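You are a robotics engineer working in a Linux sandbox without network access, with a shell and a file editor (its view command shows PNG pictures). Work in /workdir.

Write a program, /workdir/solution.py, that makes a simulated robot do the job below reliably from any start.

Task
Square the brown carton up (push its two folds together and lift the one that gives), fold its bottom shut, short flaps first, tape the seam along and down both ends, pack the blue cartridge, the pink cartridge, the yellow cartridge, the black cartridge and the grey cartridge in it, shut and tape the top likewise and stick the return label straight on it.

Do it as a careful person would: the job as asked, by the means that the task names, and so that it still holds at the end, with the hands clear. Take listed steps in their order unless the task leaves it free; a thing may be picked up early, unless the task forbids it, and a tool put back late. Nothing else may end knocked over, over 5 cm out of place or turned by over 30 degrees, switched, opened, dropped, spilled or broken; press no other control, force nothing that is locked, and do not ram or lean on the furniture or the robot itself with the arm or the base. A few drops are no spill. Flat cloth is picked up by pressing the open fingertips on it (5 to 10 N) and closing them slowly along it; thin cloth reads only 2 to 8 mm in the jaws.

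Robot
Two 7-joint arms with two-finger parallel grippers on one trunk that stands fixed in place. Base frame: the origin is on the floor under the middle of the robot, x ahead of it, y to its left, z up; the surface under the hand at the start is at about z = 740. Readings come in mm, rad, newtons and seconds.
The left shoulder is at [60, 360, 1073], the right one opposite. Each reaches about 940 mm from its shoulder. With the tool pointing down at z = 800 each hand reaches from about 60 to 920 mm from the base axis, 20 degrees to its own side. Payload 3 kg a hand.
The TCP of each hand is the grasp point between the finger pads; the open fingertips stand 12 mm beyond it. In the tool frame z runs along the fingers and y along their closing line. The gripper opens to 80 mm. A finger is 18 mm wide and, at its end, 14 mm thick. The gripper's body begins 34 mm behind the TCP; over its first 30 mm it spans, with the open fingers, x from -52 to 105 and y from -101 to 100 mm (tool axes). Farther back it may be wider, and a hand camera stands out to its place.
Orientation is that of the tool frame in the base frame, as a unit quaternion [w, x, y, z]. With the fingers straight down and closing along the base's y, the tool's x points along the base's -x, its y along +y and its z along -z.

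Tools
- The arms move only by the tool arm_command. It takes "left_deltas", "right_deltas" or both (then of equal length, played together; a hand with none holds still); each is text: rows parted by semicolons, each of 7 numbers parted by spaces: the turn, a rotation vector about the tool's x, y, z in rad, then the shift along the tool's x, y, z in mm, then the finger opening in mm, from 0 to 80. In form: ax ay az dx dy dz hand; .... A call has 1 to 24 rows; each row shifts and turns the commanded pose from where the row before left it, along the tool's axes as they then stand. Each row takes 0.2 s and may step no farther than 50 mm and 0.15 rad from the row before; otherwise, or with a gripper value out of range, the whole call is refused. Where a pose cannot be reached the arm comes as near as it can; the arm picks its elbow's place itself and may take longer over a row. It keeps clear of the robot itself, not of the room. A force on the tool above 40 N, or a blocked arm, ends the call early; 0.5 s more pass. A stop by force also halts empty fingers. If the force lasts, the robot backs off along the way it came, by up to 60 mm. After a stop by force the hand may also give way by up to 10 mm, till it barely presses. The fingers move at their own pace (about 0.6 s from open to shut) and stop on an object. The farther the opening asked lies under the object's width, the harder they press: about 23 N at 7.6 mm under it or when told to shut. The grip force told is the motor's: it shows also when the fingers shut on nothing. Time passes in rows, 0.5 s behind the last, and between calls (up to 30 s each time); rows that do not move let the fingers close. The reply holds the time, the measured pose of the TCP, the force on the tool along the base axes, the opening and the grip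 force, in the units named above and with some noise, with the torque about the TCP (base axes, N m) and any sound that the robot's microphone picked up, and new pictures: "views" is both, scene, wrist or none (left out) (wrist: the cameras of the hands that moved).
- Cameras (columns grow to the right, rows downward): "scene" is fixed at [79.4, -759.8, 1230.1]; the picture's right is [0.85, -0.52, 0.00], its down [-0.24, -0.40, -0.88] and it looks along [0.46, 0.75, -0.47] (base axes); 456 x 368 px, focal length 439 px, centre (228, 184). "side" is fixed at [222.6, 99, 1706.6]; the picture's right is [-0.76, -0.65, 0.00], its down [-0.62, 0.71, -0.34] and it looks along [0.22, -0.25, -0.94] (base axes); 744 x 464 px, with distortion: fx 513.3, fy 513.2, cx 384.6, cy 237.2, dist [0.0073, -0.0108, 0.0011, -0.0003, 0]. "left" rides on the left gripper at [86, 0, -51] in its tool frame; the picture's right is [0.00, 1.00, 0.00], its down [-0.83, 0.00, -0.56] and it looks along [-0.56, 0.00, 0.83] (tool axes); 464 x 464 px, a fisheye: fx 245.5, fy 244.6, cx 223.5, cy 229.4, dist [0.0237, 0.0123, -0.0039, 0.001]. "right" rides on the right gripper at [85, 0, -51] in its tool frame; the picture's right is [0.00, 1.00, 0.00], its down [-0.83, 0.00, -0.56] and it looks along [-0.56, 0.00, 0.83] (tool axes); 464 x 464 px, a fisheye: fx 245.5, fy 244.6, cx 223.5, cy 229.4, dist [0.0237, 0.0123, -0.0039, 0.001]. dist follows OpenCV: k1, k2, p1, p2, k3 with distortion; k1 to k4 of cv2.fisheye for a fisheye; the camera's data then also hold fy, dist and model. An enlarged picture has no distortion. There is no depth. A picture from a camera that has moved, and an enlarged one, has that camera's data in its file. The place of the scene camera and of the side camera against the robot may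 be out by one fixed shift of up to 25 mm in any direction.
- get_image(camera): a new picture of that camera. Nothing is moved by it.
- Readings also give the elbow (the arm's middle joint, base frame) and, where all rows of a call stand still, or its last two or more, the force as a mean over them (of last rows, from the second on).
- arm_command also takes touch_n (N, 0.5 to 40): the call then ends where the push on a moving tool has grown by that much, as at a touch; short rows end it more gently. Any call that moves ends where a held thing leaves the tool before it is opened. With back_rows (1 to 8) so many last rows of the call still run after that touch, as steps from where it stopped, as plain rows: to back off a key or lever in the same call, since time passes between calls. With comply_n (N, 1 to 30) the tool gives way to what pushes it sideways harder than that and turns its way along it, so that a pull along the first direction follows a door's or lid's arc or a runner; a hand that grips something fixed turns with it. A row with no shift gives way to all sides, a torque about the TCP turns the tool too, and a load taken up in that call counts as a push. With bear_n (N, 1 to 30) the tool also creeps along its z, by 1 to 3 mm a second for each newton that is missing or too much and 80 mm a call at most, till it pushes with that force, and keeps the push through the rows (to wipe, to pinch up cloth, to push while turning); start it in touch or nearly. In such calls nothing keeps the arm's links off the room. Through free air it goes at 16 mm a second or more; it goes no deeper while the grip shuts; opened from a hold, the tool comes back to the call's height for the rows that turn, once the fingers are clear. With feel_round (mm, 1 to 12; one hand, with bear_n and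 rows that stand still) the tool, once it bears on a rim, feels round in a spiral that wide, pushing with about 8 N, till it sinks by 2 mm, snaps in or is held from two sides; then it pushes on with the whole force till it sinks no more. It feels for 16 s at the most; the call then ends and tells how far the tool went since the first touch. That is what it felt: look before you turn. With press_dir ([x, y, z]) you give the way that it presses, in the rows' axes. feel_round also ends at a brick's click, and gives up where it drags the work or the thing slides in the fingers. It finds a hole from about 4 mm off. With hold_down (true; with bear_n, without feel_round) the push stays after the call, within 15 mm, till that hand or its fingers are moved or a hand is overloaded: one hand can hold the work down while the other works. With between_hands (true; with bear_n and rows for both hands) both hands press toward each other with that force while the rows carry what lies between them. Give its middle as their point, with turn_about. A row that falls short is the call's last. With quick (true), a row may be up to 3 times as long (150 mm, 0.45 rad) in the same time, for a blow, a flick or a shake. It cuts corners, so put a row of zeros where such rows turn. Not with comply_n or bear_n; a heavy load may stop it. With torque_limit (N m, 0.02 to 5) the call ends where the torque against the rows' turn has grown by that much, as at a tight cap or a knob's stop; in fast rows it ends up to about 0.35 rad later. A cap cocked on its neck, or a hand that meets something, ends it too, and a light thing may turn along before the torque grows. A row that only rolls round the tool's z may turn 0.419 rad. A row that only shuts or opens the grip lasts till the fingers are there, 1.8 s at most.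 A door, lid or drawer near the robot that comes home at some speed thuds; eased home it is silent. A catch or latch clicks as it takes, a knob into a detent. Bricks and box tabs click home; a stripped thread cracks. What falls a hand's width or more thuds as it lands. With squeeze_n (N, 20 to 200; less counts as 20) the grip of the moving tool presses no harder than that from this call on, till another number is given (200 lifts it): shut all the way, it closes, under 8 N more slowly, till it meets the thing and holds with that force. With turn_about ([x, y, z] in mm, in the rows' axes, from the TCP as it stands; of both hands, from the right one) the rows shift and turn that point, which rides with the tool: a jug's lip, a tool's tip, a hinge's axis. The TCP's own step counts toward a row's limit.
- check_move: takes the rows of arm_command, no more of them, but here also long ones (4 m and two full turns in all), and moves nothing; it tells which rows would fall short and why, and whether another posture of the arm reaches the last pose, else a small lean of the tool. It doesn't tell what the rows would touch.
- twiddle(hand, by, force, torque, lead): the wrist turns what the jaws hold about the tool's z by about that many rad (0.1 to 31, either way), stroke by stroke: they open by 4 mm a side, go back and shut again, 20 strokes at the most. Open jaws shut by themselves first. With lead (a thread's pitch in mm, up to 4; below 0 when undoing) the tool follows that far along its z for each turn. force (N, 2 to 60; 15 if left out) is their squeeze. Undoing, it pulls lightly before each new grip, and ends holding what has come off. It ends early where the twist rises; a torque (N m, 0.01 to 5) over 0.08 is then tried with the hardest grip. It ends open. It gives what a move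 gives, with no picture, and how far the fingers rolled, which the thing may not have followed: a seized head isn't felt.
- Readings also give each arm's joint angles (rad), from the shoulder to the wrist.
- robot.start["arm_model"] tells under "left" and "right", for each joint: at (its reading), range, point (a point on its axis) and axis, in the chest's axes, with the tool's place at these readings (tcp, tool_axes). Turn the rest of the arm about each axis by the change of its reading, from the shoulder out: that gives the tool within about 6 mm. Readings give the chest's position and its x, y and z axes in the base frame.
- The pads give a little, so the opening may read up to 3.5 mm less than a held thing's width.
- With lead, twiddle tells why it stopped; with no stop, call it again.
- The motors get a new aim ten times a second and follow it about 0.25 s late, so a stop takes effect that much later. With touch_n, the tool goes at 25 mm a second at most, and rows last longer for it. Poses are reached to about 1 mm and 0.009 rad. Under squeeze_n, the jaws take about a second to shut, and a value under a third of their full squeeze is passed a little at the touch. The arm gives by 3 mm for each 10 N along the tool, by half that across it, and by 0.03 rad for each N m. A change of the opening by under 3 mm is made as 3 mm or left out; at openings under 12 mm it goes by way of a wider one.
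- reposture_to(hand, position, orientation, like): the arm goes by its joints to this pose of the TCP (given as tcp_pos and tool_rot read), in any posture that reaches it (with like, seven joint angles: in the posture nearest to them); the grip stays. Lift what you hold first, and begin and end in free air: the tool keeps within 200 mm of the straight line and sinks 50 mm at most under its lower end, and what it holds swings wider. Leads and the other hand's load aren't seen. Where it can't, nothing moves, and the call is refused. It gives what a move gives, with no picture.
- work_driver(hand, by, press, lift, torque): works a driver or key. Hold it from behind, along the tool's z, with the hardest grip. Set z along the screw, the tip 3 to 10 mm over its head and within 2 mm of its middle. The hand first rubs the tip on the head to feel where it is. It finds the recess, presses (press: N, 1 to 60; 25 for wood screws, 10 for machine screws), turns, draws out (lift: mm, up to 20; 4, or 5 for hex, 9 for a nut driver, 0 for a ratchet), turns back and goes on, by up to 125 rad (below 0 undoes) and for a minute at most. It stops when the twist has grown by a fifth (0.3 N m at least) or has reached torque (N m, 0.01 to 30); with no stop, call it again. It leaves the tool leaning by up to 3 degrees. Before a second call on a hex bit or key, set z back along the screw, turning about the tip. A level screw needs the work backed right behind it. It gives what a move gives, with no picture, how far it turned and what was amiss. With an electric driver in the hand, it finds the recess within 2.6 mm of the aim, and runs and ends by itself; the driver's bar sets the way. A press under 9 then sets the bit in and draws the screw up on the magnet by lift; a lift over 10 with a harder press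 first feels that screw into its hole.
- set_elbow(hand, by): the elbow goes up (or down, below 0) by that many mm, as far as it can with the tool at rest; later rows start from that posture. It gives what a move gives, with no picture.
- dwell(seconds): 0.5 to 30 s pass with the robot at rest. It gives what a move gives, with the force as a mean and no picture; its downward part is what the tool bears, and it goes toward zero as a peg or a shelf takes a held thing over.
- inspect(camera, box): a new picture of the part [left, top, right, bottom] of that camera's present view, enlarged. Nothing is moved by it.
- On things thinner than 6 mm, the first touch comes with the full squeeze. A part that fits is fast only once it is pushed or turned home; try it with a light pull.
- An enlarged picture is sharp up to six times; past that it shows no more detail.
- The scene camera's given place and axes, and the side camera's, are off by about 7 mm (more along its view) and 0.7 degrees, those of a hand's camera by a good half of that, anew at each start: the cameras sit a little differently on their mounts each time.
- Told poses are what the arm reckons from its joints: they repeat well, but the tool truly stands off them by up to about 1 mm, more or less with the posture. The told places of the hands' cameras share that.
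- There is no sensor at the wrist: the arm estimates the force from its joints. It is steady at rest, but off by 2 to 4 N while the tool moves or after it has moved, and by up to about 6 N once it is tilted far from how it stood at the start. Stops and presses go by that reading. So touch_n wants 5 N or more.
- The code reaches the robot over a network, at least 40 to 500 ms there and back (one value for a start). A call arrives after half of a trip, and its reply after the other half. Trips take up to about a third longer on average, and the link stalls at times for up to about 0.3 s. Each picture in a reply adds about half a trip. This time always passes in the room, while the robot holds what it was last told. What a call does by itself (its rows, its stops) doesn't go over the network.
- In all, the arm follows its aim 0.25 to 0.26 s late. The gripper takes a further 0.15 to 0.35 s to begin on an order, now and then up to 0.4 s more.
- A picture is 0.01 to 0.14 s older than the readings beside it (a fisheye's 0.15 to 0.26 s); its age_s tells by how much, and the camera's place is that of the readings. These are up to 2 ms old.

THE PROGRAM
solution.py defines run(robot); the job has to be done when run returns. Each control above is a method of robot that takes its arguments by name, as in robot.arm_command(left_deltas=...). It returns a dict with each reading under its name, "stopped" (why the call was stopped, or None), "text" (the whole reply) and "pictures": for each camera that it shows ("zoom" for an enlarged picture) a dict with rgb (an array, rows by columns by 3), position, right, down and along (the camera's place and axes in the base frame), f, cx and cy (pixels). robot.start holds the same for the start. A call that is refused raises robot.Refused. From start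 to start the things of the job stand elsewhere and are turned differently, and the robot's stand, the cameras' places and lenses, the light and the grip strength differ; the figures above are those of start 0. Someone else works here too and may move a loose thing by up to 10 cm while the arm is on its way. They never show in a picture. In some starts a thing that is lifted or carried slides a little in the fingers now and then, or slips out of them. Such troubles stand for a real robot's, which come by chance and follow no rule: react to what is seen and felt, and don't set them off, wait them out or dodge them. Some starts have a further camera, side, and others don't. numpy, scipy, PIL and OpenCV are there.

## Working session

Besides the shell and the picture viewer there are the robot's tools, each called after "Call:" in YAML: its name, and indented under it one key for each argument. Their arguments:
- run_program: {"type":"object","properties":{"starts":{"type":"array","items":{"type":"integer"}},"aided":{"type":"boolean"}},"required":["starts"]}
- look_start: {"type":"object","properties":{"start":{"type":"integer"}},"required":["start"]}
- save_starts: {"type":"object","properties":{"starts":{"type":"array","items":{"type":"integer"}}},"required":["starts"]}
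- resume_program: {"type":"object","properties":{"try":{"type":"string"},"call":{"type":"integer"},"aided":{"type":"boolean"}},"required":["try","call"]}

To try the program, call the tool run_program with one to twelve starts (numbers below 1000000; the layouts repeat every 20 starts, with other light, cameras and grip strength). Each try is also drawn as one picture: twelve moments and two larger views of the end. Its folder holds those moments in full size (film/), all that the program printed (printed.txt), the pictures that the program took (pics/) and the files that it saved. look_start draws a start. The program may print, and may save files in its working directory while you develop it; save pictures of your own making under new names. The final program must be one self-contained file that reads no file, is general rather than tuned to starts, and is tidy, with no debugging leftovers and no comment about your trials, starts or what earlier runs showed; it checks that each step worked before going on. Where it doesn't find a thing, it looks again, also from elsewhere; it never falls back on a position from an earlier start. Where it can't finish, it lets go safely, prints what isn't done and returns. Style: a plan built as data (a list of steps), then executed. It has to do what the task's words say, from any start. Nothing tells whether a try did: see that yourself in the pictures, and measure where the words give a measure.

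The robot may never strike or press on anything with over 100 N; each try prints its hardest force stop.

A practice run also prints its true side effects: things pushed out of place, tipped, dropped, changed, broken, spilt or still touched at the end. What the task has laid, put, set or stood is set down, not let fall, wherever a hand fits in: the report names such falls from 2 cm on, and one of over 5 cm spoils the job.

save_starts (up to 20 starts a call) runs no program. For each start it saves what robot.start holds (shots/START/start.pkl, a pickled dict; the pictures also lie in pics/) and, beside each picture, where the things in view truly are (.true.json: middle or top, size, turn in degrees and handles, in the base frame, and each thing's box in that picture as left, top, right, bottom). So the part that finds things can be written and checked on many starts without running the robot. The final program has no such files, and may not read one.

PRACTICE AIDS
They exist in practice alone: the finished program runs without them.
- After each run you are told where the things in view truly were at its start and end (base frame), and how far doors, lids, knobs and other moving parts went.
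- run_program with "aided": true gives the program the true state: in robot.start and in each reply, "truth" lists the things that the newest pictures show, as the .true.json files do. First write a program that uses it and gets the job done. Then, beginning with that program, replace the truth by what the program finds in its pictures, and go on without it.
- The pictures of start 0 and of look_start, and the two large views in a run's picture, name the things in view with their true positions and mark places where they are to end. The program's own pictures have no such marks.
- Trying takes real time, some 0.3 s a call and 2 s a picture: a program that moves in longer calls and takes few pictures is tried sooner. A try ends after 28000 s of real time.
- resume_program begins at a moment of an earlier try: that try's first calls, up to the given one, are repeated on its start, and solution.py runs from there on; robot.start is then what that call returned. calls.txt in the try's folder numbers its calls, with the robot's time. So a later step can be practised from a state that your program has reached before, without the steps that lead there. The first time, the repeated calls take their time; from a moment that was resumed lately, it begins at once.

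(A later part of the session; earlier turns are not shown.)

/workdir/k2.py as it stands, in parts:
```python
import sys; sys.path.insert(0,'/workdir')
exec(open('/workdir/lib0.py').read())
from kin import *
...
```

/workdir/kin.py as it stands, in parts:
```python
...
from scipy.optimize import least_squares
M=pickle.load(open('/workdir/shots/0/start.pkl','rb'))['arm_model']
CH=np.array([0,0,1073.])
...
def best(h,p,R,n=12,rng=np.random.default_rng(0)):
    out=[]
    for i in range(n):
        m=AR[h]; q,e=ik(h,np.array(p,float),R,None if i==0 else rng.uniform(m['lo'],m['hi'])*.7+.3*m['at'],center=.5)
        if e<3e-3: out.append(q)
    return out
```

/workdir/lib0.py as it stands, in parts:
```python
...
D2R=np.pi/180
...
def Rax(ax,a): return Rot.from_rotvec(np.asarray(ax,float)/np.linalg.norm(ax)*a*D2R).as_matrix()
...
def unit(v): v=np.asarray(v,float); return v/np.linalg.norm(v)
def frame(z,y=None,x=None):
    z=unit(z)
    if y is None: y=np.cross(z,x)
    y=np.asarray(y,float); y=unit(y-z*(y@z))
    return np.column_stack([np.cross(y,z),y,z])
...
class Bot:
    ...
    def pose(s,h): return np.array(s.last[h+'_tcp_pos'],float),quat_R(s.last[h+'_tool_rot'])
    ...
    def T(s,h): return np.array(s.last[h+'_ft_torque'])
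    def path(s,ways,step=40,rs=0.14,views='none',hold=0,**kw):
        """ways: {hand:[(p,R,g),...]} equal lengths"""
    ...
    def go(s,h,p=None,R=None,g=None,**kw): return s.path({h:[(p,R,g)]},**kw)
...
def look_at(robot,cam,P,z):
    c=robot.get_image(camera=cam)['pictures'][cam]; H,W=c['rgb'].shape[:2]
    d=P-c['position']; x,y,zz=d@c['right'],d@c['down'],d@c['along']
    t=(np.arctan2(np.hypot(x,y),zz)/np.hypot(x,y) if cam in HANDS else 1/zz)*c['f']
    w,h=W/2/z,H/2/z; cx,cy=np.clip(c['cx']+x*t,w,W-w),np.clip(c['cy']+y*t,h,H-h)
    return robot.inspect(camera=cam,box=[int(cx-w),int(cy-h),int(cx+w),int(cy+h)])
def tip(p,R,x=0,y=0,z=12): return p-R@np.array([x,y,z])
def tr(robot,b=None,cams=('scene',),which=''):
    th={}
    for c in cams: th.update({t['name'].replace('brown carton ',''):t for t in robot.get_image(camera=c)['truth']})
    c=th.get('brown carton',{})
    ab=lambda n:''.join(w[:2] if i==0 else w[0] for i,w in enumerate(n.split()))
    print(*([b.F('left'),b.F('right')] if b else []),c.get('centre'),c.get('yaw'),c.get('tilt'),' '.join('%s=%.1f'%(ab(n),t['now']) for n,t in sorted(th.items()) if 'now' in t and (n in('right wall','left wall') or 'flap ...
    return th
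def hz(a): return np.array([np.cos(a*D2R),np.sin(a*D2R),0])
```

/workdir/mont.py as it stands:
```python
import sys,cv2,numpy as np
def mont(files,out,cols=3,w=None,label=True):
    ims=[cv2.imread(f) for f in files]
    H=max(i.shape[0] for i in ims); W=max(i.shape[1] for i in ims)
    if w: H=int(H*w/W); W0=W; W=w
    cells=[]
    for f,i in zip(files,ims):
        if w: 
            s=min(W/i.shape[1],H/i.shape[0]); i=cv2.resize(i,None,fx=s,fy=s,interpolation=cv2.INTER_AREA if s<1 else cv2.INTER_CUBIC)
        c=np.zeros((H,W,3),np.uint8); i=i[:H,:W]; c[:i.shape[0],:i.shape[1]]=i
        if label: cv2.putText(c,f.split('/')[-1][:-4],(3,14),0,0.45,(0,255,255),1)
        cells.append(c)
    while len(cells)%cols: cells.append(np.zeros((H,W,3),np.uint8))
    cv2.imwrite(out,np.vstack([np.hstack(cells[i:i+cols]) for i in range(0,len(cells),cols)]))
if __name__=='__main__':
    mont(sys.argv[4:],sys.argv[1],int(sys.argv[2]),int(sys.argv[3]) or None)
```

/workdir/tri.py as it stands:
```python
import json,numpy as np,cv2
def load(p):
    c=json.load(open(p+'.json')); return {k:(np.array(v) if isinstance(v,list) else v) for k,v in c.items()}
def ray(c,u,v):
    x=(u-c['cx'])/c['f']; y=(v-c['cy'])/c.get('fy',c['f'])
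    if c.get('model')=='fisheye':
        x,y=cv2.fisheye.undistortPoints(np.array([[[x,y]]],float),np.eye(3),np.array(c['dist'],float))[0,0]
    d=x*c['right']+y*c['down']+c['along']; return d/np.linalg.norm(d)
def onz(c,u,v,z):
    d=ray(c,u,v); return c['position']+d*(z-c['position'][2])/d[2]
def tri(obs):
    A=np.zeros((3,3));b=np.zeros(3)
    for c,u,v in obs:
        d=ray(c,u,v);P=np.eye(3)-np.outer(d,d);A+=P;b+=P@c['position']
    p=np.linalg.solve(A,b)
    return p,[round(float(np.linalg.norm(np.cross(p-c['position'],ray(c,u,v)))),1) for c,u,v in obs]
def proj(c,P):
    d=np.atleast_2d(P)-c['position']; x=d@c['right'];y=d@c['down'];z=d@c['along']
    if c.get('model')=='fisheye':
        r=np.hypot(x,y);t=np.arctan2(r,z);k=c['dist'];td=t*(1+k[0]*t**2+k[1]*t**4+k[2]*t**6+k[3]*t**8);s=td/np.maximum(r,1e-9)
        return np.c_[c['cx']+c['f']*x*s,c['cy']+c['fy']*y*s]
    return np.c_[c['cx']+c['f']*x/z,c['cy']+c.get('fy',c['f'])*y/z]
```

Call:
resume_program:
  try: "027_start0"
  call: 135
  aided: true

```text
start 0: the program ran to its end; ended at 314 s after 23 calls; force stops 0; side effects: return gun is still touched; return carton back bottom is still touched; picture: runs/028_start0/film.png
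truly, at the start (base frame, mm): brown carton middle [444.0, -182.0, 742.0], turned -102.0 degrees; blue cartridge middle [345.0, 84.0, 764.0], turned -92.0 degrees; brown carton inside top [400.0, -173.0, 818.0], turned -102.0 degrees; pink cartridge middle [400.0, 80.0, 764.0], turned -97.0 degrees; yellow cartridge middle [456.0, 77.0, 764.0], turned -93.0 degrees; black cartridge middle [512.0, 73.0, 764.0], turned -91.0 degrees; grey cartridge middle [568.0, 69.0, 764.0], turned -96.0 degrees; return label middle [496.0, 255.0, 815.0], turned -115.0 degrees; label feeder middle [526.0, 241.0, 777.0], turned -115.0 degrees; brown carton left top flap middle [534.0, -165.0, 748.0], turned to 0.0 degrees (shut 90.0, open 0.0); brown carton front top flap middle [531.0, -200.0, 742.0], turned to 0.0 degrees (shut 90.0, open 0.0); brown carton left wall middle [451.0, -148.0, 748.0], turned to 2.0 degrees (shut 90.0, open 0.0); brown carton back top flap middle [501.0, -347.0, 751.0], turned to 0.0 degrees (shut 90.0, open 0.0); brown carton back wall middle [414.0, -329.0, 751.0], turned to 178.0 degrees (shut 90.0, open 0.0); brown carton right top flap middle [490.0, -381.0, 744.0], turned to -0.0 degrees (shut 90.0, open 0.0); brown carton left bottom flap middle [368.0, -131.0, 748.0], turned to 0.0 degrees (shut 90.0, open 0.0)
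truly, at the end (base frame, mm): brown carton middle [359.0, -145.0, 866.0], turned -152.0 degrees; blue cartridge middle [345.0, 84.0, 764.0], turned -92.0 degrees; brown carton inside top [395.0, -213.0, 911.0], turned -152.0 degrees; pink cartridge middle [400.0, 80.0, 764.0], turned -97.0 degrees; yellow cartridge middle [456.0, 77.0, 764.0], turned -93.0 degrees; black cartridge middle [512.0, 73.0, 764.0], turned -91.0 degrees; grey cartridge middle [568.0, 69.0, 764.0], turned -96.0 degrees; return label middle [496.0, 255.0, 815.0], turned -115.0 degrees; green tape gun middle [519.0, -155.0, 1005.0], turned 60.0 degrees; brown carton back bottom flap middle [419.0, -258.0, 945.0], turned to 42.3 degrees (shut 90.0, open 0.0); brown carton front bottom flap middle [371.0, -167.0, 946.0], turned to 41.5 degrees (shut 90.0, open 0.0); brown carton left bottom flap middle [460.0, -178.0, 916.0], turned to 86.3 degrees (shut 90.0, open 0.0); brown carton right bottom flap middle [330.0, -247.0, 916.0], turned to 86.2 degrees (shut 90.0, open 0.0); brown carton left wall middle [494.0, -160.0, 866.0], turned to 90.0 degrees (shut 90.0, open 0.0); brown carton back wall middle [431.0, -280.0, 866.0], turned to 90.0 degrees (shut 90.0, open 0.0); brown carton right wall middle [296.0, -265.0, 866.0], turned to 90.0 degrees (shut 90.0, open 0.0)
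truly, parts that move: brown carton left top flap turns from 90 (shut) to 0 (open) degrees: 0 at the start, 0 to 0 on the way, 0 at the end; brown carton front top flap turns from 90 (shut) to 0 (open) degrees: 0 at the start, 0 to 1 on the way, 1 at the end; brown carton left wall turns from 90 (shut) to 0 (open) degrees: 2 at the start, 2 to 90 on the way, 90 at the end; brown carton back top flap turns from 90 (shut) to 0 (open) degrees: 0 at the start, 0 to 0.6 on the way, 0.3 at the end; brown carton back wall turns from 90 (shut) to 0 (open) degrees: 178 at the start, 90 to 178 on the way, 90 at the end; brown carton right top flap turns from 90 (shut) to 0 (open) degrees: -0 at the start, -0 to -0 on the way, 0 at the end; brown carton left bottom flap turns from 90 (shut) to 0 (open) degrees: 0 at the start, 0 to 87.3 on the way, 86.3 at the end; brown carton front bottom flap turns from 90 (shut) to 0 (open) degrees: 42.1 at the start, 41 to 42.1 on the way, 41.5 at the end
grip 22.1
l [ 438.  -194.6 1086.4] e [48.2 17.7 -8.7] er [-3.9 10.8 -0.3] F [-1.   0.4  0.5] g 80.0 
l [ 431.1 -196.7 1069.4] e [41.3 15.6 84.3] er [-3.3  8.9 -0.1] F [-1.2  0.7  1. ] g 80.0 
l [ 417.9 -202.1 1016. ] e [28.1 10.2 84.9] er [-2.2  7.4 -0. ] F [-1.1  0.2  0.9] g 39.1 
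[-1.1  0.2  0.9] [ 1.7  1.8 -4.8] [453.0, -107.0, 866.0] -160.0 90 babf=40.4 frbf=41.0 lebf=86.4 lew=89.6 ribf=86.3 riw=89.6
r [ 520.9 -161.5 1152.8] e [-0.4  0.9 -1.6] F [ 1.3  2.3 -6.6] T [-0.26, 0.12, 0.09] g 22.1 
r [ 512.1 -165.  1035.2] e [0.2 0.8 0.8] er [-0.8  1.4  0.2] F [6.2 5.2 3.4] T [-0.78, 0.91, 0.29] g 30.1 
r [ 502.8 -168.8 1034.6] e [2.2 1.1 0.2] er [-1.1  1.8 -0. ] F [11.6  7.5 -0.8] T [-0.64, 1.25, 0.3] g 32.2 
r [ 500.3 -169.3 1034.5] e [2.5 1.6 0.1] er [-1.2  1.9  0. ] F [12.2  7.6 -3.1] T [-0.53, 1.47, 0.23] g 32.9 
r [ 497.5 -170.2 1034.2] e [ 2.5  1.7 -0.2] er [-1.5  2.1 -0.1] F [12.8  8.1 -1.7] T [-0.74, 1.36, 0.31] g 33.4 
[-12.3  -4.8  -5.1] [12.8  8.1 -1.7] [359.0, -145.0, 866.0] -152.0 90 babf=42.3 frbf=41.5 lebf=86.3 lew=90.0 ribf=86.2 riw=90.0
```

View /workdir/runs/028_start0/film.png

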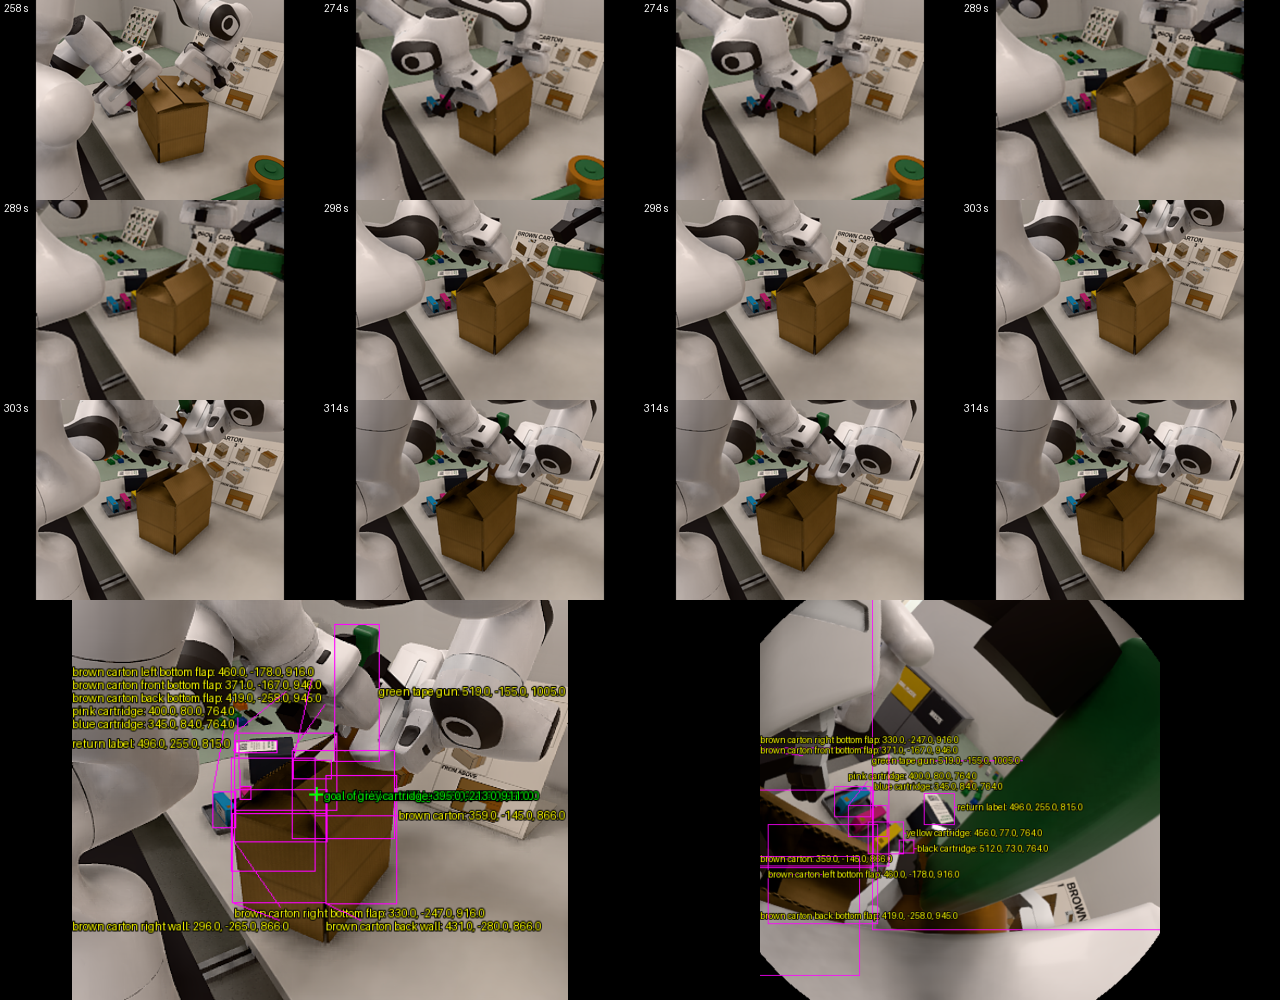

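```bash
cd /workdir; cat runs/028_start0/calls.txt | tail -24; ls runs/028_start0/pics
```

```text
135 279.3 s get_image
136 282.3 s arm_command
137 284.9 s arm_command
138 286.4 s arm_command
139 288.8 s arm_command
140 291.8 s arm_command
141 292.7 s arm_command
142 294.8 s arm_command
143 298.1 s arm_command
144 298.4 s get_image
145 302.3 s arm_command
146 302.5 s get_image
147 302.9 s inspect
148 303.2 s get_image
149 303.7 s inspect
150 307.0 s arm_command
151 308.9 s arm_command
152 310.5 s arm_command
153 312.0 s arm_command
154 312.2 s get_image
155 312.6 s get_image
156 313.0 s get_image
157 313.4 s inspect
158 313.7 s get_image
178_side.json
178_side.png
188_scene.json
188_scene.png
190_scene.json
190_scene.png
191_zoom.json
191_zoom.png
192_side.json
192_side.png
193_zoom.json
193_zoom.png
198_left.json
198_left.png
199_right.json
199_right.png
200_side.json
200_side.png
201_zoom.json
201_zoom.png
202_scene.json
202_scene.png
```

```bash
cd /workdir; cat >> lib0.py <<'E'
def chk(b,h,seq):
    p0,R0=b.cmd[h]; rows=[]
    for p,R in seq:
        rows.append(' '.join('%.5f'%v for v in [*Rot.from_matrix(R0.T@R).as_rotvec(),*(R0.T@(p-p0)),b.grip[h]])); p0,R0=p,R
    return b.r.check_move(**{h+'_deltas':';'.join(rows)})
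E
cat > exp15.py <<'E'
def run(robot):
    b=Bot(robot); b.grip={'left':60.,'right':0.}; b.verbose=False
    C=np.array([480,-179.5,921.]); d=hz(200); zt=hz(110)
    print(b.last['left_joint angles'],b.last['left_elbow'],b.last['right_joint angles'],b.last['right_elbow'])
    for ln in (.7,.35,0):
      for sx in(-1,1):
        RL=frame(-Z*np.cos(ln)-d*np.sin(ln),x=sx*d)
        r=chk(b,'left',[(C+d*95+Z*160,RL),(C+d*95+Z*10,RL)]); print(ln,sx,r['text'][:400])
    print({k:v for k,v in r.items() if k!='text'})
E
cat lib0.py exp15.py > solution.py
```

```text
(no output)
```

Call:
resume_program:
  try: "028_start0"
  call: 140

```text
start 0: the program ran to its end; ended at 293 s after 6 calls; force stops 0; side effects: return gun is still touched; picture: runs/029_start0/film.png
truly, at the start (base frame, mm): brown carton middle [444.0, -182.0, 742.0], turned -102.0 degrees; blue cartridge middle [345.0, 84.0, 764.0], turned -92.0 degrees; brown carton inside top [400.0, -173.0, 818.0], turned -102.0 degrees; pink cartridge middle [400.0, 80.0, 764.0], turned -97.0 degrees; yellow cartridge middle [456.0, 77.0, 764.0], turned -93.0 degrees; black cartridge middle [512.0, 73.0, 764.0], turned -91.0 degrees; grey cartridge middle [568.0, 69.0, 764.0], turned -96.0 degrees; return label middle [496.0, 255.0, 815.0], turned -115.0 degrees; label feeder middle [526.0, 241.0, 777.0], turned -115.0 degrees; brown carton left top flap middle [534.0, -165.0, 748.0], turned to 0.0 degrees (shut 90.0, open 0.0); brown carton front top flap middle [531.0, -200.0, 742.0], turned to 0.0 degrees (shut 90.0, open 0.0); brown carton left wall middle [451.0, -148.0, 748.0], turned to 2.0 degrees (shut 90.0, open 0.0); brown carton back top flap middle [501.0, -347.0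, 751.0], turned to 0.0 degrees (shut 90.0, open 0.0); brown carton back wall middle [414.0, -329.0, 751.0], turned to 178.0 degrees (shut 90.0, open 0.0); brown carton right top flap middle [490.0, -381.0, 744.0], turned to -0.0 degrees (shut 90.0, open 0.0); brown carton left bottom flap middle [368.0, -131.0, 748.0], turned to 0.0 degrees (shut 90.0, open 0.0)
truly, at the end (base frame, mm): brown carton middle [453.0, -107.0, 866.0], turned -160.0 degrees; blue cartridge middle [345.0, 84.0, 764.0], turned -92.0 degrees; brown carton inside top [480.0, -179.0, 911.0], turned -160.0 degrees; pink cartridge middle [400.0, 80.0, 764.0], turned -97.0 degrees; yellow cartridge middle [456.0, 77.0, 764.0], turned -93.0 degrees; black cartridge middle [512.0, 73.0, 764.0], turned -91.0 degrees; grey cartridge middle [568.0, 69.0, 764.0], turned -96.0 degrees; return label middle [496.0, 255.0, 815.0], turned -115.0 degrees; green tape gun middle [505.0, -517.0, 1088.0], turned -10.0 degrees; brown carton back bottom flap middle [497.0, -228.0, 946.0], turned to 40.4 degrees (shut 90.0, open 0.0); brown carton front bottom flap middle [461.0, -131.0, 946.0], turned to 41.0 degrees (shut 90.0, open 0.0); brown carton right bottom flap middle [410.0, -205.0, 916.0], turned to 86.3 degrees (shut 90.0, open 0.0); brown carton left bottom flap middle [548.0, -153.0, 916.0], turned to 86.4 degrees (shut 90.0, open 0.0); brown carton right wall middle [374.0, -219.0, 866.0], turned to 89.6 degrees (shut 90.0, open 0.0); brown carton back wall middle [506.0, -252.0, 866.0], turned to 90.4 degrees (shut 90.0, open 0.0); brown carton left wall middle [584.0, -140.0, 866.0], turned to 89.6 degrees (shut 90.0, open 0.0)
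truly, parts that move: brown carton left top flap turns from 90 (shut) to 0 (open) degrees: 0 at the start, 0 to 0 on the way, 0 at the end; brown carton front top flap turns from 90 (shut) to 0 (open) degrees: 0 at the start, 0 to 0 on the way, 0 at the end; brown carton left wall turns from 90 (shut) to 0 (open) degrees: 2 at the start, 2 to 89.6 on the way, 89.6 at the end; brown carton back top flap turns from 90 (shut) to 0 (open) degrees: 0 at the start, 0 to 0 on the way, 0 at the end; brown carton back wall turns from 90 (shut) to 0 (open) degrees: 178 at the start, 90.4 to 178 on the way, 90.4 at the end; brown carton right top flap turns from 90 (shut) to 0 (open) degrees: -0 at the start, -0 to -0 on the way, -0 at the end; brown carton left bottom flap turns from 90 (shut) to 0 (open) degrees: 0 at the start, 0 to 86.4 on the way, 86.4 at the end; brown carton back bottom flap turns from 90 (shut) to 0 (open) degrees: 40.4 at the start, 40.4 to 40.4 on the way, 40.4 at the end
[-1.052, -1.415, 1.342, 1.59, 1.052, 1.442, -2.351] [-24.0, 52.0, 1139.8] [-1.477, -0.653, 0.934, 2.356, 0.541, 1.258, -0.665] [111.8, -202.1, 1354.0]
0.7 -1 left hand would fall short: row 1, 2 (row 1: the arm would meet the other arm; short by 45.0 mm and 0.175 rad; another posture of the arm reaches the last pose)
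0.7 1 left hand would fall short: row 1, 2 (row 1: the arm would meet the other arm; short by 51.0 mm and 3.124 rad; another posture of the arm reaches the last pose)
0.35 -1 left hand would fall short: row 1, 2 (row 1: the arm would meet the other arm; short by 51.0 mm and 0.14 rad; another posture of the arm reaches the last pose)
0.35 1 left hand would fall short: row 1, 2 (row 1: the arm would meet the other arm; short by 31.0 mm and 1.902 rad; another posture of the arm reaches the last pose)
0 -1 left hand would fall short: row 1 (row 1: the arm would meet the other arm; short by 51.0 mm and 0.489 rad; another posture of the arm reaches the last pose)
0 1 left hand would fall short: row 1, 2 (row 1: the arm would meet the other arm; short by 32.0 mm and 1.955 rad; another posture of the arm reaches the last pose)
{'stopped': None, 'left hand would fall short': 'row 1, 2 (row 1: the arm would meet the other arm; short by 32.0 mm and 1.955 rad; another posture of the arm reaches the last pose)', 'pictures': {}}
```

```bash
cd /workdir
cat >> lib0.py <<'E'
class Arm:
    def __init__(s,m,chest):
        s.at=np.array(m['at']); s.pt=np.array(m['point'])+chest; s.ax=np.array([unit(a) for a in m['axis']])
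        s.tcp=np.array(m['tcp'])+chest; s.R=np.array(m['tool_axes']).T; s.lo,s.hi=np.array(m['range']).T
    def fk(s,q):
        R,t,pts,axs=np.eye(3),np.zeros(3),[],[]
        for pt,ax,Ri in zip(s.pt,s.ax,Rot.from_rotvec(s.ax*(q-s.at)[:,None]).as_matrix()):
            pts.append(R@pt+t); axs.append(R@ax); t=t+R@(pt-Ri@pt); R=R@Ri
        return R@s.tcp+t,R@s.R,np.array(pts),np.array(axs)
    def cost(s,q):
        near=np.maximum(0,.6-(q-s.lo))-np.maximum(0,.6-(s.hi-q)); g=-6*near; g[2]+=q[2]*.6
        return 3*near@near+.3*q[2]**2,g
    def ik(s,p,R,q,it=40):
        for k in range(it):
            P,RR,pts,axs=s.fk(q); e=np.r_[(p-P)/300,Rot.from_matrix(R@RR.T).as_rotvec()]
            J=np.vstack([np.cross(axs,P-pts).T/300,axs.T]); Ji=J.T@np.linalg.inv(J@J.T+1e-3*np.eye(6))
            dq=Ji@e-(k<it-5)*.25*(np.eye(7)-Ji@J)@s.cost(q)[1]
            q=np.clip(q+dq*min(1,.4/(np.abs(dq).max()+1e-9)),s.lo+.02,s.hi-.02)
        return q,s.cost(q)[0]+100*np.linalg.norm(e)
    def posture(s,poses):
        p,R=poses[0]; wv=p-200*R[:,2]-s.pt[0]; best=[]
        for q7 in (-2.6,-.8,1.):
            q0,c=s.ik(p,R,np.array([np.arctan2(wv[1],wv[0]),.3,0,2,0,1,q7])); q=q0
            for pp,RR in poses[1:]: q,c2=s.ik(pp,RR,q,20); c=max(c,c2)
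            best.append((c,q7,q0))
        c,_,q=min(best); return q,c
def R_quat(R): return np.roll(Rot.from_matrix(R).as_quat(),1).tolist()
def repose(b,h,p,R,then=()):
    m=b.r.start.get('arm_model') or ARM
    q,c=Arm(m[h],np.array([0,0,1073.])).posture([(p,R),*then])
    b.last=b.r.reposture_to(hand=h,position=[float(v) for v in p],orientation=R_quat(R),like=q.tolist())
    b.cmd[h]=b.pose(h); print('repose',h,'cost %.2f'%c,np.round(q,2).tolist(),b.last[h+'_joint angles'],'e',b.cmd[h][0]-p,b.last['stopped'] or '')
E
python3 - <<'E'
import pickle
M=pickle.load(open('/workdir/shots/0/start.pkl','rb'))['arm_model']
open('/workdir/lib0.py','a').write('ARM='+repr({h:{k:(v.tolist() if hasattr(v,'tolist') else v) for k,v in m.items()} for h,m in M.items()})+'\n')
E
tail -c 1500 lib0.py
python3 - <<'E'
import time
exec(open('/workdir/lib0.py').read())
np.set_printoptions(precision=2)
C=np.array([480,-179.5,921.]); d=hz(200); zt=hz(110)
A=Arm(ARM['left'],np.array([0,0,1073.]))
RL=frame(-Z*np.cos(.7)-d*np.sin(.7),x=-d)
t=time.time(); q,c=A.posture([(C+d*95+Z*160,RL),(C+d*95+Z*10,RL)]); print(q,c,time.time()-t,A.fk(q)[2])
E
```

```text
 2.02615, -0.00419, 1.03062, 0.11188], 'range': [[-2.86234, 2.86234], [-1.72788, 1.72788], [-2.86234, 2.86234], [0.10472, 3.03687], [-2.86234, 2.86234], [-0.57596, 3.12414], [-3.64774, 2.07694]], 'point': [[60.0, 360.0, 0.0], [60.0, 360.0, 0.0], [86.6, 358.3, 314.9], [168.3, 349.3, 307.9], [537.9, 308.1, 181.3], [537.9, 308.1, 181.3], [625.3, 298.3, 74.4]], 'axis': [[0.0, 0.0, -1.0], [0.065, 0.9979, 0.0], [-0.0842, 0.0055, -0.9964], [0.1093, 0.994, -0.0038], [-0.8525, 0.0957, 0.5139], [0.1115, 0.9938, -0.0001], [-0.0004, 0.0002, 1.0]], 'slides': [False, False, False, False, False, False, False], 'tcp': [625.4, 298.3, -25.6], 'tool_axes': [[-1.0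, -0.0001, -0.0004], [-0.0001, 1.0, -0.0002], [0.0004, -0.0002, -1.0]]}, 'right': {'at': [0.18117, -0.12601, 0.10821, 2.2246, 0.01588, 1.04249, 0.28013], 'range': [[-2.86234, 2.86234], [-1.72788, 1.72788], [-2.86234, 2.86234], [0.10472, 3.03687], [-2.86234, 2.86234], [-0.57596, 3.12414], [-3.64774, 2.07694]], 'point': [[60.0, -360.0, 0.0], [60.0, -360.0, 0.0], [20.9, -367.2, 313.5], [99.4, -343.7, 323.8], [457.6, -239.1, 201.4], [457.6, -239.1, 201.4], [542.1, -214.8, 94.4]], 'axis': [[0.0, 0.0, 1.0], [-0.1801, 0.9837, 0.0], [-0.1236, -0.0226, 0.9921], [-0.2845, 0.9586, -0.0136], [0.8298, 0.2391, -0.5043], [-0.2768, 0.9609, 0.0001], [-0.0003, 0.0001, -1.0]], 'slides': [False, False, False, False, False, False, False], 'tcp': [542.1, -214.8, -5.6], 'tool_axes': [[-1.0, -0.0003, 0.0003], [-0.0003, 1.0, 0.0001], [-0.0003, 0.0001, -1.0]]}}
[-0.87 -1.23  1.53  1.68  0.63  1.18 -2.08] 1.018568736823145 0.03410172462463379 [[  60.    360.   1073.  ]
 [  60.    360.   1073.  ]
 [-132.06  132.89 1179.81]
 [ -68.36   80.57 1182.92]
 [ 208.27 -196.91 1211.49]
 [ 208.27 -196.91 1211.49]
 [ 330.23 -233.99 1157.52]]
```

```bash
cd /workdir; sed -i 's/np.array(\[np.arctan2(wv\[1\],wv\[0\]),.3/np.array([np.arctan2(wv[1],wv[0])*s.ax[0,2],.3/' lib0.py
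python3 - <<'E'
import time
exec(open('/workdir/lib0.py').read())
np.set_printoptions(precision=2)
C=np.array([480,-179.5,921.]); d=hz(200); zt=hz(110)
A=Arm(ARM['left'],np.array([0,0,1073.]))
RL=frame(-Z*np.cos(.7)-d*np.sin(.7),x=-d)
t=time.time(); q,c=A.posture([(C+d*95+Z*160,RL),(C+d*95+Z*10,RL)]); print(q,c,time.time()-t,A.fk(q)[2])
E
cat > exp14.py <<'E'
def run(robot):
    b=Bot(robot); b.grip={'left':60.,'right':0.}; b.verbose=False
    C=np.array([480,-179.5,921.]); d=hz(200); zt=hz(110)
    def G(s,z,lean=45):
        R=Rax(np.cross(Z,d),lean)@frame(zt,x=Z); return C+d*s+Z*z-R@np.array([-183,-34,-2.]),R
    repose(b,'right',*b.cmd['right'])
    RL=frame(-Z*np.cos(.7)-d*np.sin(.7),x=-d)
    def hold(al,dz=0):
        al*=D2R; return tip(C+d*95+Z*(56*np.cos(al)+3.5*np.sin(al)-4+dz),RL,-8,0,11),RL,min(80,2*(75-56*np.sin(al)+3.5*np.cos(al)))
    repose(b,'left',*hold(41,120)[:2]); b.go('left',*hold(41,10))
    assert np.linalg.norm(b.pose('left')[0]-hold(41,10)[0])<5
    b.path({'left':[hold(t) for t in range(41,91,4)]+[hold(90,-3)]},step=5,hold=3); tr(robot,b,which='bottom')
    b.verbose=2
    b.go('right',*G(-150,80),hold=3); print(b.last['right_joint angles'],b.last['left_joint angles'])
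    assert np.linalg.norm(b.pose('right')[0]-G(-150,80)[0])<5
    look_at(robot,'scene',C,2); look_at(robot,'side',C,2.5)
    b.go('right',*G(-140,-40),step=15,hold=3)
    for s in (-128,-125,-122): b.go('right',*G(s,-40),step=4,hold=3)
    robot.get_image(camera='left');robot.get_image(camera='right');look_at(robot,'side',C-d*100,4)
    tr(robot,b,which='bottom')
E
cat lib0.py exp14.py > solution.py
```

```text
[ 1.22  0.34 -0.    1.67 -0.75  1.24 -1.28] 3.334296608877558e-05 0.03448176383972168 [[  60.    360.   1073.  ]
 [  60.    360.   1073.  ]
 [  95.98  260.62 1370.83]
 [ 122.8   187.67 1343.19]
 [ 254.72 -171.82 1255.49]
 [ 254.72 -171.82 1255.49]
 [ 330.23 -233.99 1157.52]]
```

Call:
resume_program:
  try: "028_start0"
  call: 140
  aided: true

```text
start 0: the program ran to its end; ended at 321 s after 19 calls; force stops 0; side effects: return carton back bottom is still touched; return carton front bottom is still touched; return gun is still touched; picture: runs/030_start0/film.png
truly, at the start (base frame, mm): brown carton middle [444.0, -182.0, 742.0], turned -102.0 degrees; blue cartridge middle [345.0, 84.0, 764.0], turned -92.0 degrees; brown carton inside top [400.0, -173.0, 818.0], turned -102.0 degrees; pink cartridge middle [400.0, 80.0, 764.0], turned -97.0 degrees; yellow cartridge middle [456.0, 77.0, 764.0], turned -93.0 degrees; black cartridge middle [512.0, 73.0, 764.0], turned -91.0 degrees; grey cartridge middle [568.0, 69.0, 764.0], turned -96.0 degrees; return label middle [496.0, 255.0, 815.0], turned -115.0 degrees; label feeder middle [526.0, 241.0, 777.0], turned -115.0 degrees; brown carton left top flap middle [534.0, -165.0, 748.0], turned to 0.0 degrees (shut 90.0, open 0.0); brown carton front top flap middle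 [531.0, -200.0, 742.0], turned to 0.0 degrees (shut 90.0, open 0.0); brown carton left wall middle [451.0, -148.0, 748.0], turned to 2.0 degrees (shut 90.0, open 0.0); brown carton back top flap middle [501.0, -347.0, 751.0], turned to 0.0 degrees (shut 90.0, open 0.0); brown carton back wall middle [414.0, -329.0, 751.0], turned to 178.0 degrees (shut 90.0, open 0.0); brown carton right top flap middle [490.0, -381.0, 744.0], turned to -0.0 degrees (shut 90.0, open 0.0); brown carton left bottom flap middle [368.0, -131.0, 748.0], turned to 0.0 degrees (shut 90.0, open 0.0)
truly, at the end (base frame, mm): brown carton middle [448.0, -107.0, 866.0], turned -159.0 degrees; blue cartridge middle [345.0, 84.0, 764.0], turned -92.0 degrees; brown carton inside top [476.0, -179.0, 911.0], turned -159.0 degrees; pink cartridge middle [400.0, 80.0, 764.0], turned -97.0 degrees; yellow cartridge middle [456.0, 77.0, 764.0], turned -93.0 degrees; black cartridge middle [512.0, 73.0, 764.0], turned -91.0 degrees; grey cartridge middle [568.0, 69.0, 764.0], turned -96.0 degrees; return label middle [496.0, 255.0, 815.0], turned -115.0 degrees; brown carton right bottom flap middle [407.0, -206.0, 913.0], turned to 89.7 degrees (shut 90.0, open 0.0); green tape gun middle [536.0, -149.0, 1022.0], turned 38.0 degrees; brown carton right wall middle [372.0, -220.0, 866.0], turned to 90.1 degrees (shut 90.0, open 0.0); brown carton back bottom flap middle [490.0, -215.0, 918.0], turned to 89.1 degrees (shut 90.0, open 0.0); brown carton front bottom flap middle [462.0, -143.0, 917.0], turned to 89.4 degrees (shut 90.0, open 0.0); brown carton left bottom flap middle [545.0, -152.0, 913.0], turned to 89.7 degrees (shut 90.0, open 0.0); brown carton back wall middle [504.0, -251.0,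 866.0], turned to 89.9 degrees (shut 90.0, open 0.0); brown carton right top flap middle [372.0, -220.0, 781.0], turned to 0.0 degrees (shut 90.0, open 0.0)
truly, parts that move: brown carton left top flap turns from 90 (shut) to 0 (open) degrees: 0 at the start, 0 to 0 on the way, 0 at the end; brown carton front top flap turns from 90 (shut) to 0 (open) degrees: 0 at the start, 0 to 0 on the way, 0 at the end; brown carton left wall turns from 90 (shut) to 0 (open) degrees: 2 at the start, 2 to 89.6 on the way, 89.6 at the end; brown carton back top flap turns from 90 (shut) to 0 (open) degrees: 0 at the start, 0 to 0 on the way, 0 at the end; brown carton back wall turns from 90 (shut) to 0 (open) degrees: 178 at the start, 89.9 to 178 on the way, 89.9 at the end; brown carton right top flap turns from 90 (shut) to 0 (open) degrees: -0 at the start, -0 to -0 on the way, 0 at the end; brown carton left bottom flap turns from 90 (shut) to 0 (open) degrees: 0 at the start, 0 to 89.7 on the way, 89.7 at the end; brown carton back bottom flap turns from 90 (shut) to 0 (open) degrees: 40.4 at the start, 40.4 to 89.1 on the way, 89.1 at the end
repose right cost 0.00 [-0.4, -0.36, 0.0, 2.39, 0.0, 1.11, -0.22] [-0.407, -0.363, 0.012, 2.388, 0.01, 1.112, -0.234] e [ 0.5 -0.2 -0.3] 
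repose left cost 0.00 [1.23, 0.33, -0.0, 1.65, -0.74, 1.26, -1.3] [1.199, 0.335, 0.028, 1.641, -0.747, 1.274, -1.297] e [ 0.2 -0.4  0.3] 
[-0.4  0.1  9.4] [ 0.1  0.7 -4.3] [452.0, -107.0, 866.0] -160.0 90 babf=87.9 frbf=88.4 lebf=89.6 ribf=89.6 riw=89.9
r [ 522.8 -162.6 1153.6] e [ 1.5 -0.2 -0.8] F [ 0.9  4.4 -6.1] T [-0.34, 0.15, 0.24] g 22.1 
[-0.145, 0.103, 0.106, 2.121, 1.316, 1.864, 0.101] [1.18, 0.517, 0.021, 1.763, -0.862, 1.035, -1.07]
r [ 513.8 -166.4 1034.9] e [ 1.9 -0.6  0.5] F [ 3.1  4.6 -4.7] T [0.14, -0.21, 0.19] g 22.1 
r [ 503.1 -169.4 1035.1] e [2.5 0.5 0.7] er [ 0.8 -1.2 -0.8] F [ 4.9  6.1 -2.1] T [0.28, -0.57, -0.14] g 22.2 
r [ 500.5 -170.6 1035.2] e [2.7 0.3 0.8] er [ 0.8 -1.3 -0.7] F [ 6.   5.7 -1.6] T [0.31, -0.53, 0.06] g 22.5 
r [ 498.4 -171.3 1035.3] e [3.4 0.6 0.9] er [ 0.7 -1.3 -0.7] F [ 5.9  5.6 -3. ] T [0.33, -0.6, -0.05] g 22.6 
[-2.9 -0.4  6.4] [ 5.9  5.6 -3. ] [448.0, -107.0, 866.0] -159.0 90 babf=89.1 frbf=89.4 lebf=89.7 ribf=89.7 riw=90.1
```

```bash
cd /workdir; cat > last.sh <<'E'
#!/bin/bash
# last.sh N cols width : montage of the last N pictures of the newest run
d=$(ls -d runs/* | tail -1); python3 mont.py v/m.png ${2:-3} ${3:-560} $(ls $d/pics/*.png | tail -$1); tail -1 $d/calls.txt
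E
chmod +x last.sh; ./last.sh 9 3 600
```

```text
159 320.9 s get_image
```

View /workdir/v/m.png

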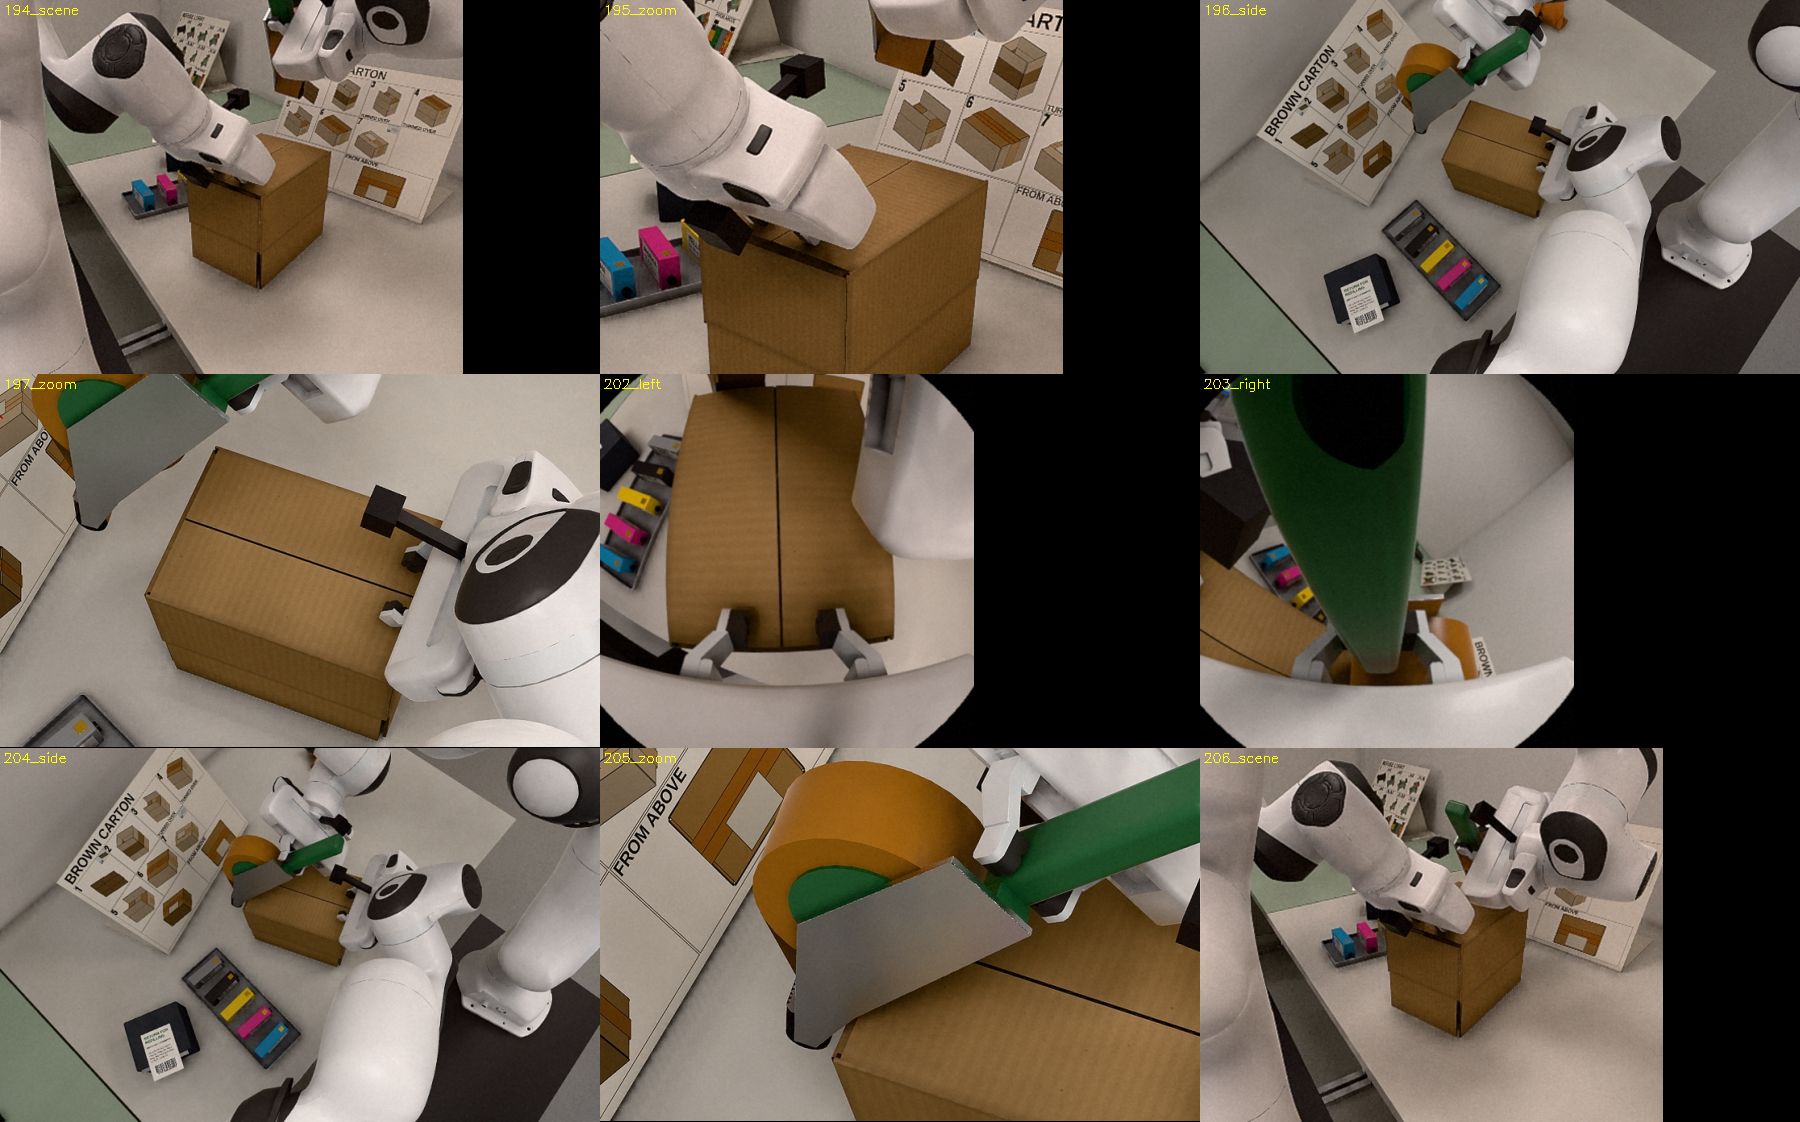

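```bash
cd /workdir; python3 - <<'E'
exec(open('/workdir/lib0.py').read())
from tri import *
C=np.array([480,-179.5,921.]); d=hz(200); zt=hz(110)
R=Rax(np.cross(Z,d),45)@frame(zt,x=Z)
for name,p,pts in (('197_zoom',np.array([522.8,-162.6,1153.6]),[(76,517),(72,438),(228,420),(110,497),(105,522),(92,524)]),('205_zoom',np.array([498.4,-171.3,1035.3]),[(795,1012),(800,925),(953,858),(1032,932),(832,1022),(828,1040),(800,1042),(810,1045)])):
    c=load('runs/030_start0/pics/'+name); o=(0,374) if name[0]=='1' else (600,748)
    for u,v in pts:
        r=ray(c,(u-o[0])*744/600,(v-o[1])*744/600); t=(p+R[:,2]*25-c['position'])@R[:,2]/(r@R[:,2]); X=R.T@(c['position']+t*r-p)
        a,b_=42-X[0],X[1]; print(name,(u,v),'a,b',round(a),round(b_),'ahead,above',round((-(a-225)-(b_+34))/1.414),round((-(a-225)+(b_+34))/1.414))
E
python3 mont.py v/m.png 2 900 runs/003_start0/pics/007_zoom.png runs/003_start0/pics/009_zoom.png
```

```text
197_zoom (76, 517) a,b 320 -62 ahead,above -47 -87
197_zoom (72, 438) a,b 198 16 ahead,above -16 55
197_zoom (228, 420) a,b 38 -10 ahead,above 116 149
197_zoom (110, 497) a,b 243 -49 ahead,above -2 -23
197_zoom (105, 522) a,b 291 -75 ahead,above -17 -76
197_zoom (92, 524) a,b 312 -75 ahead,above -33 -90
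205_zoom (795, 1012) a,b 295 -42 ahead,above -44 -55
205_zoom (800, 925) a,b 188 27 ahead,above -17 70
205_zoom (953, 858) a,b 31 48 ahead,above 80 195
205_zoom (1032, 932) a,b 37 -9 ahead,above 115 151
205_zoom (832, 1022) a,b 274 -56 ahead,above -19 -50
205_zoom (828, 1040) a,b 302 -72 ahead,above -27 -81
205_zoom (800, 1042) a,b 332 -71 ahead,above -49 -102
205_zoom (810, 1045) a,b 327 -75 ahead,above -42 -101
```

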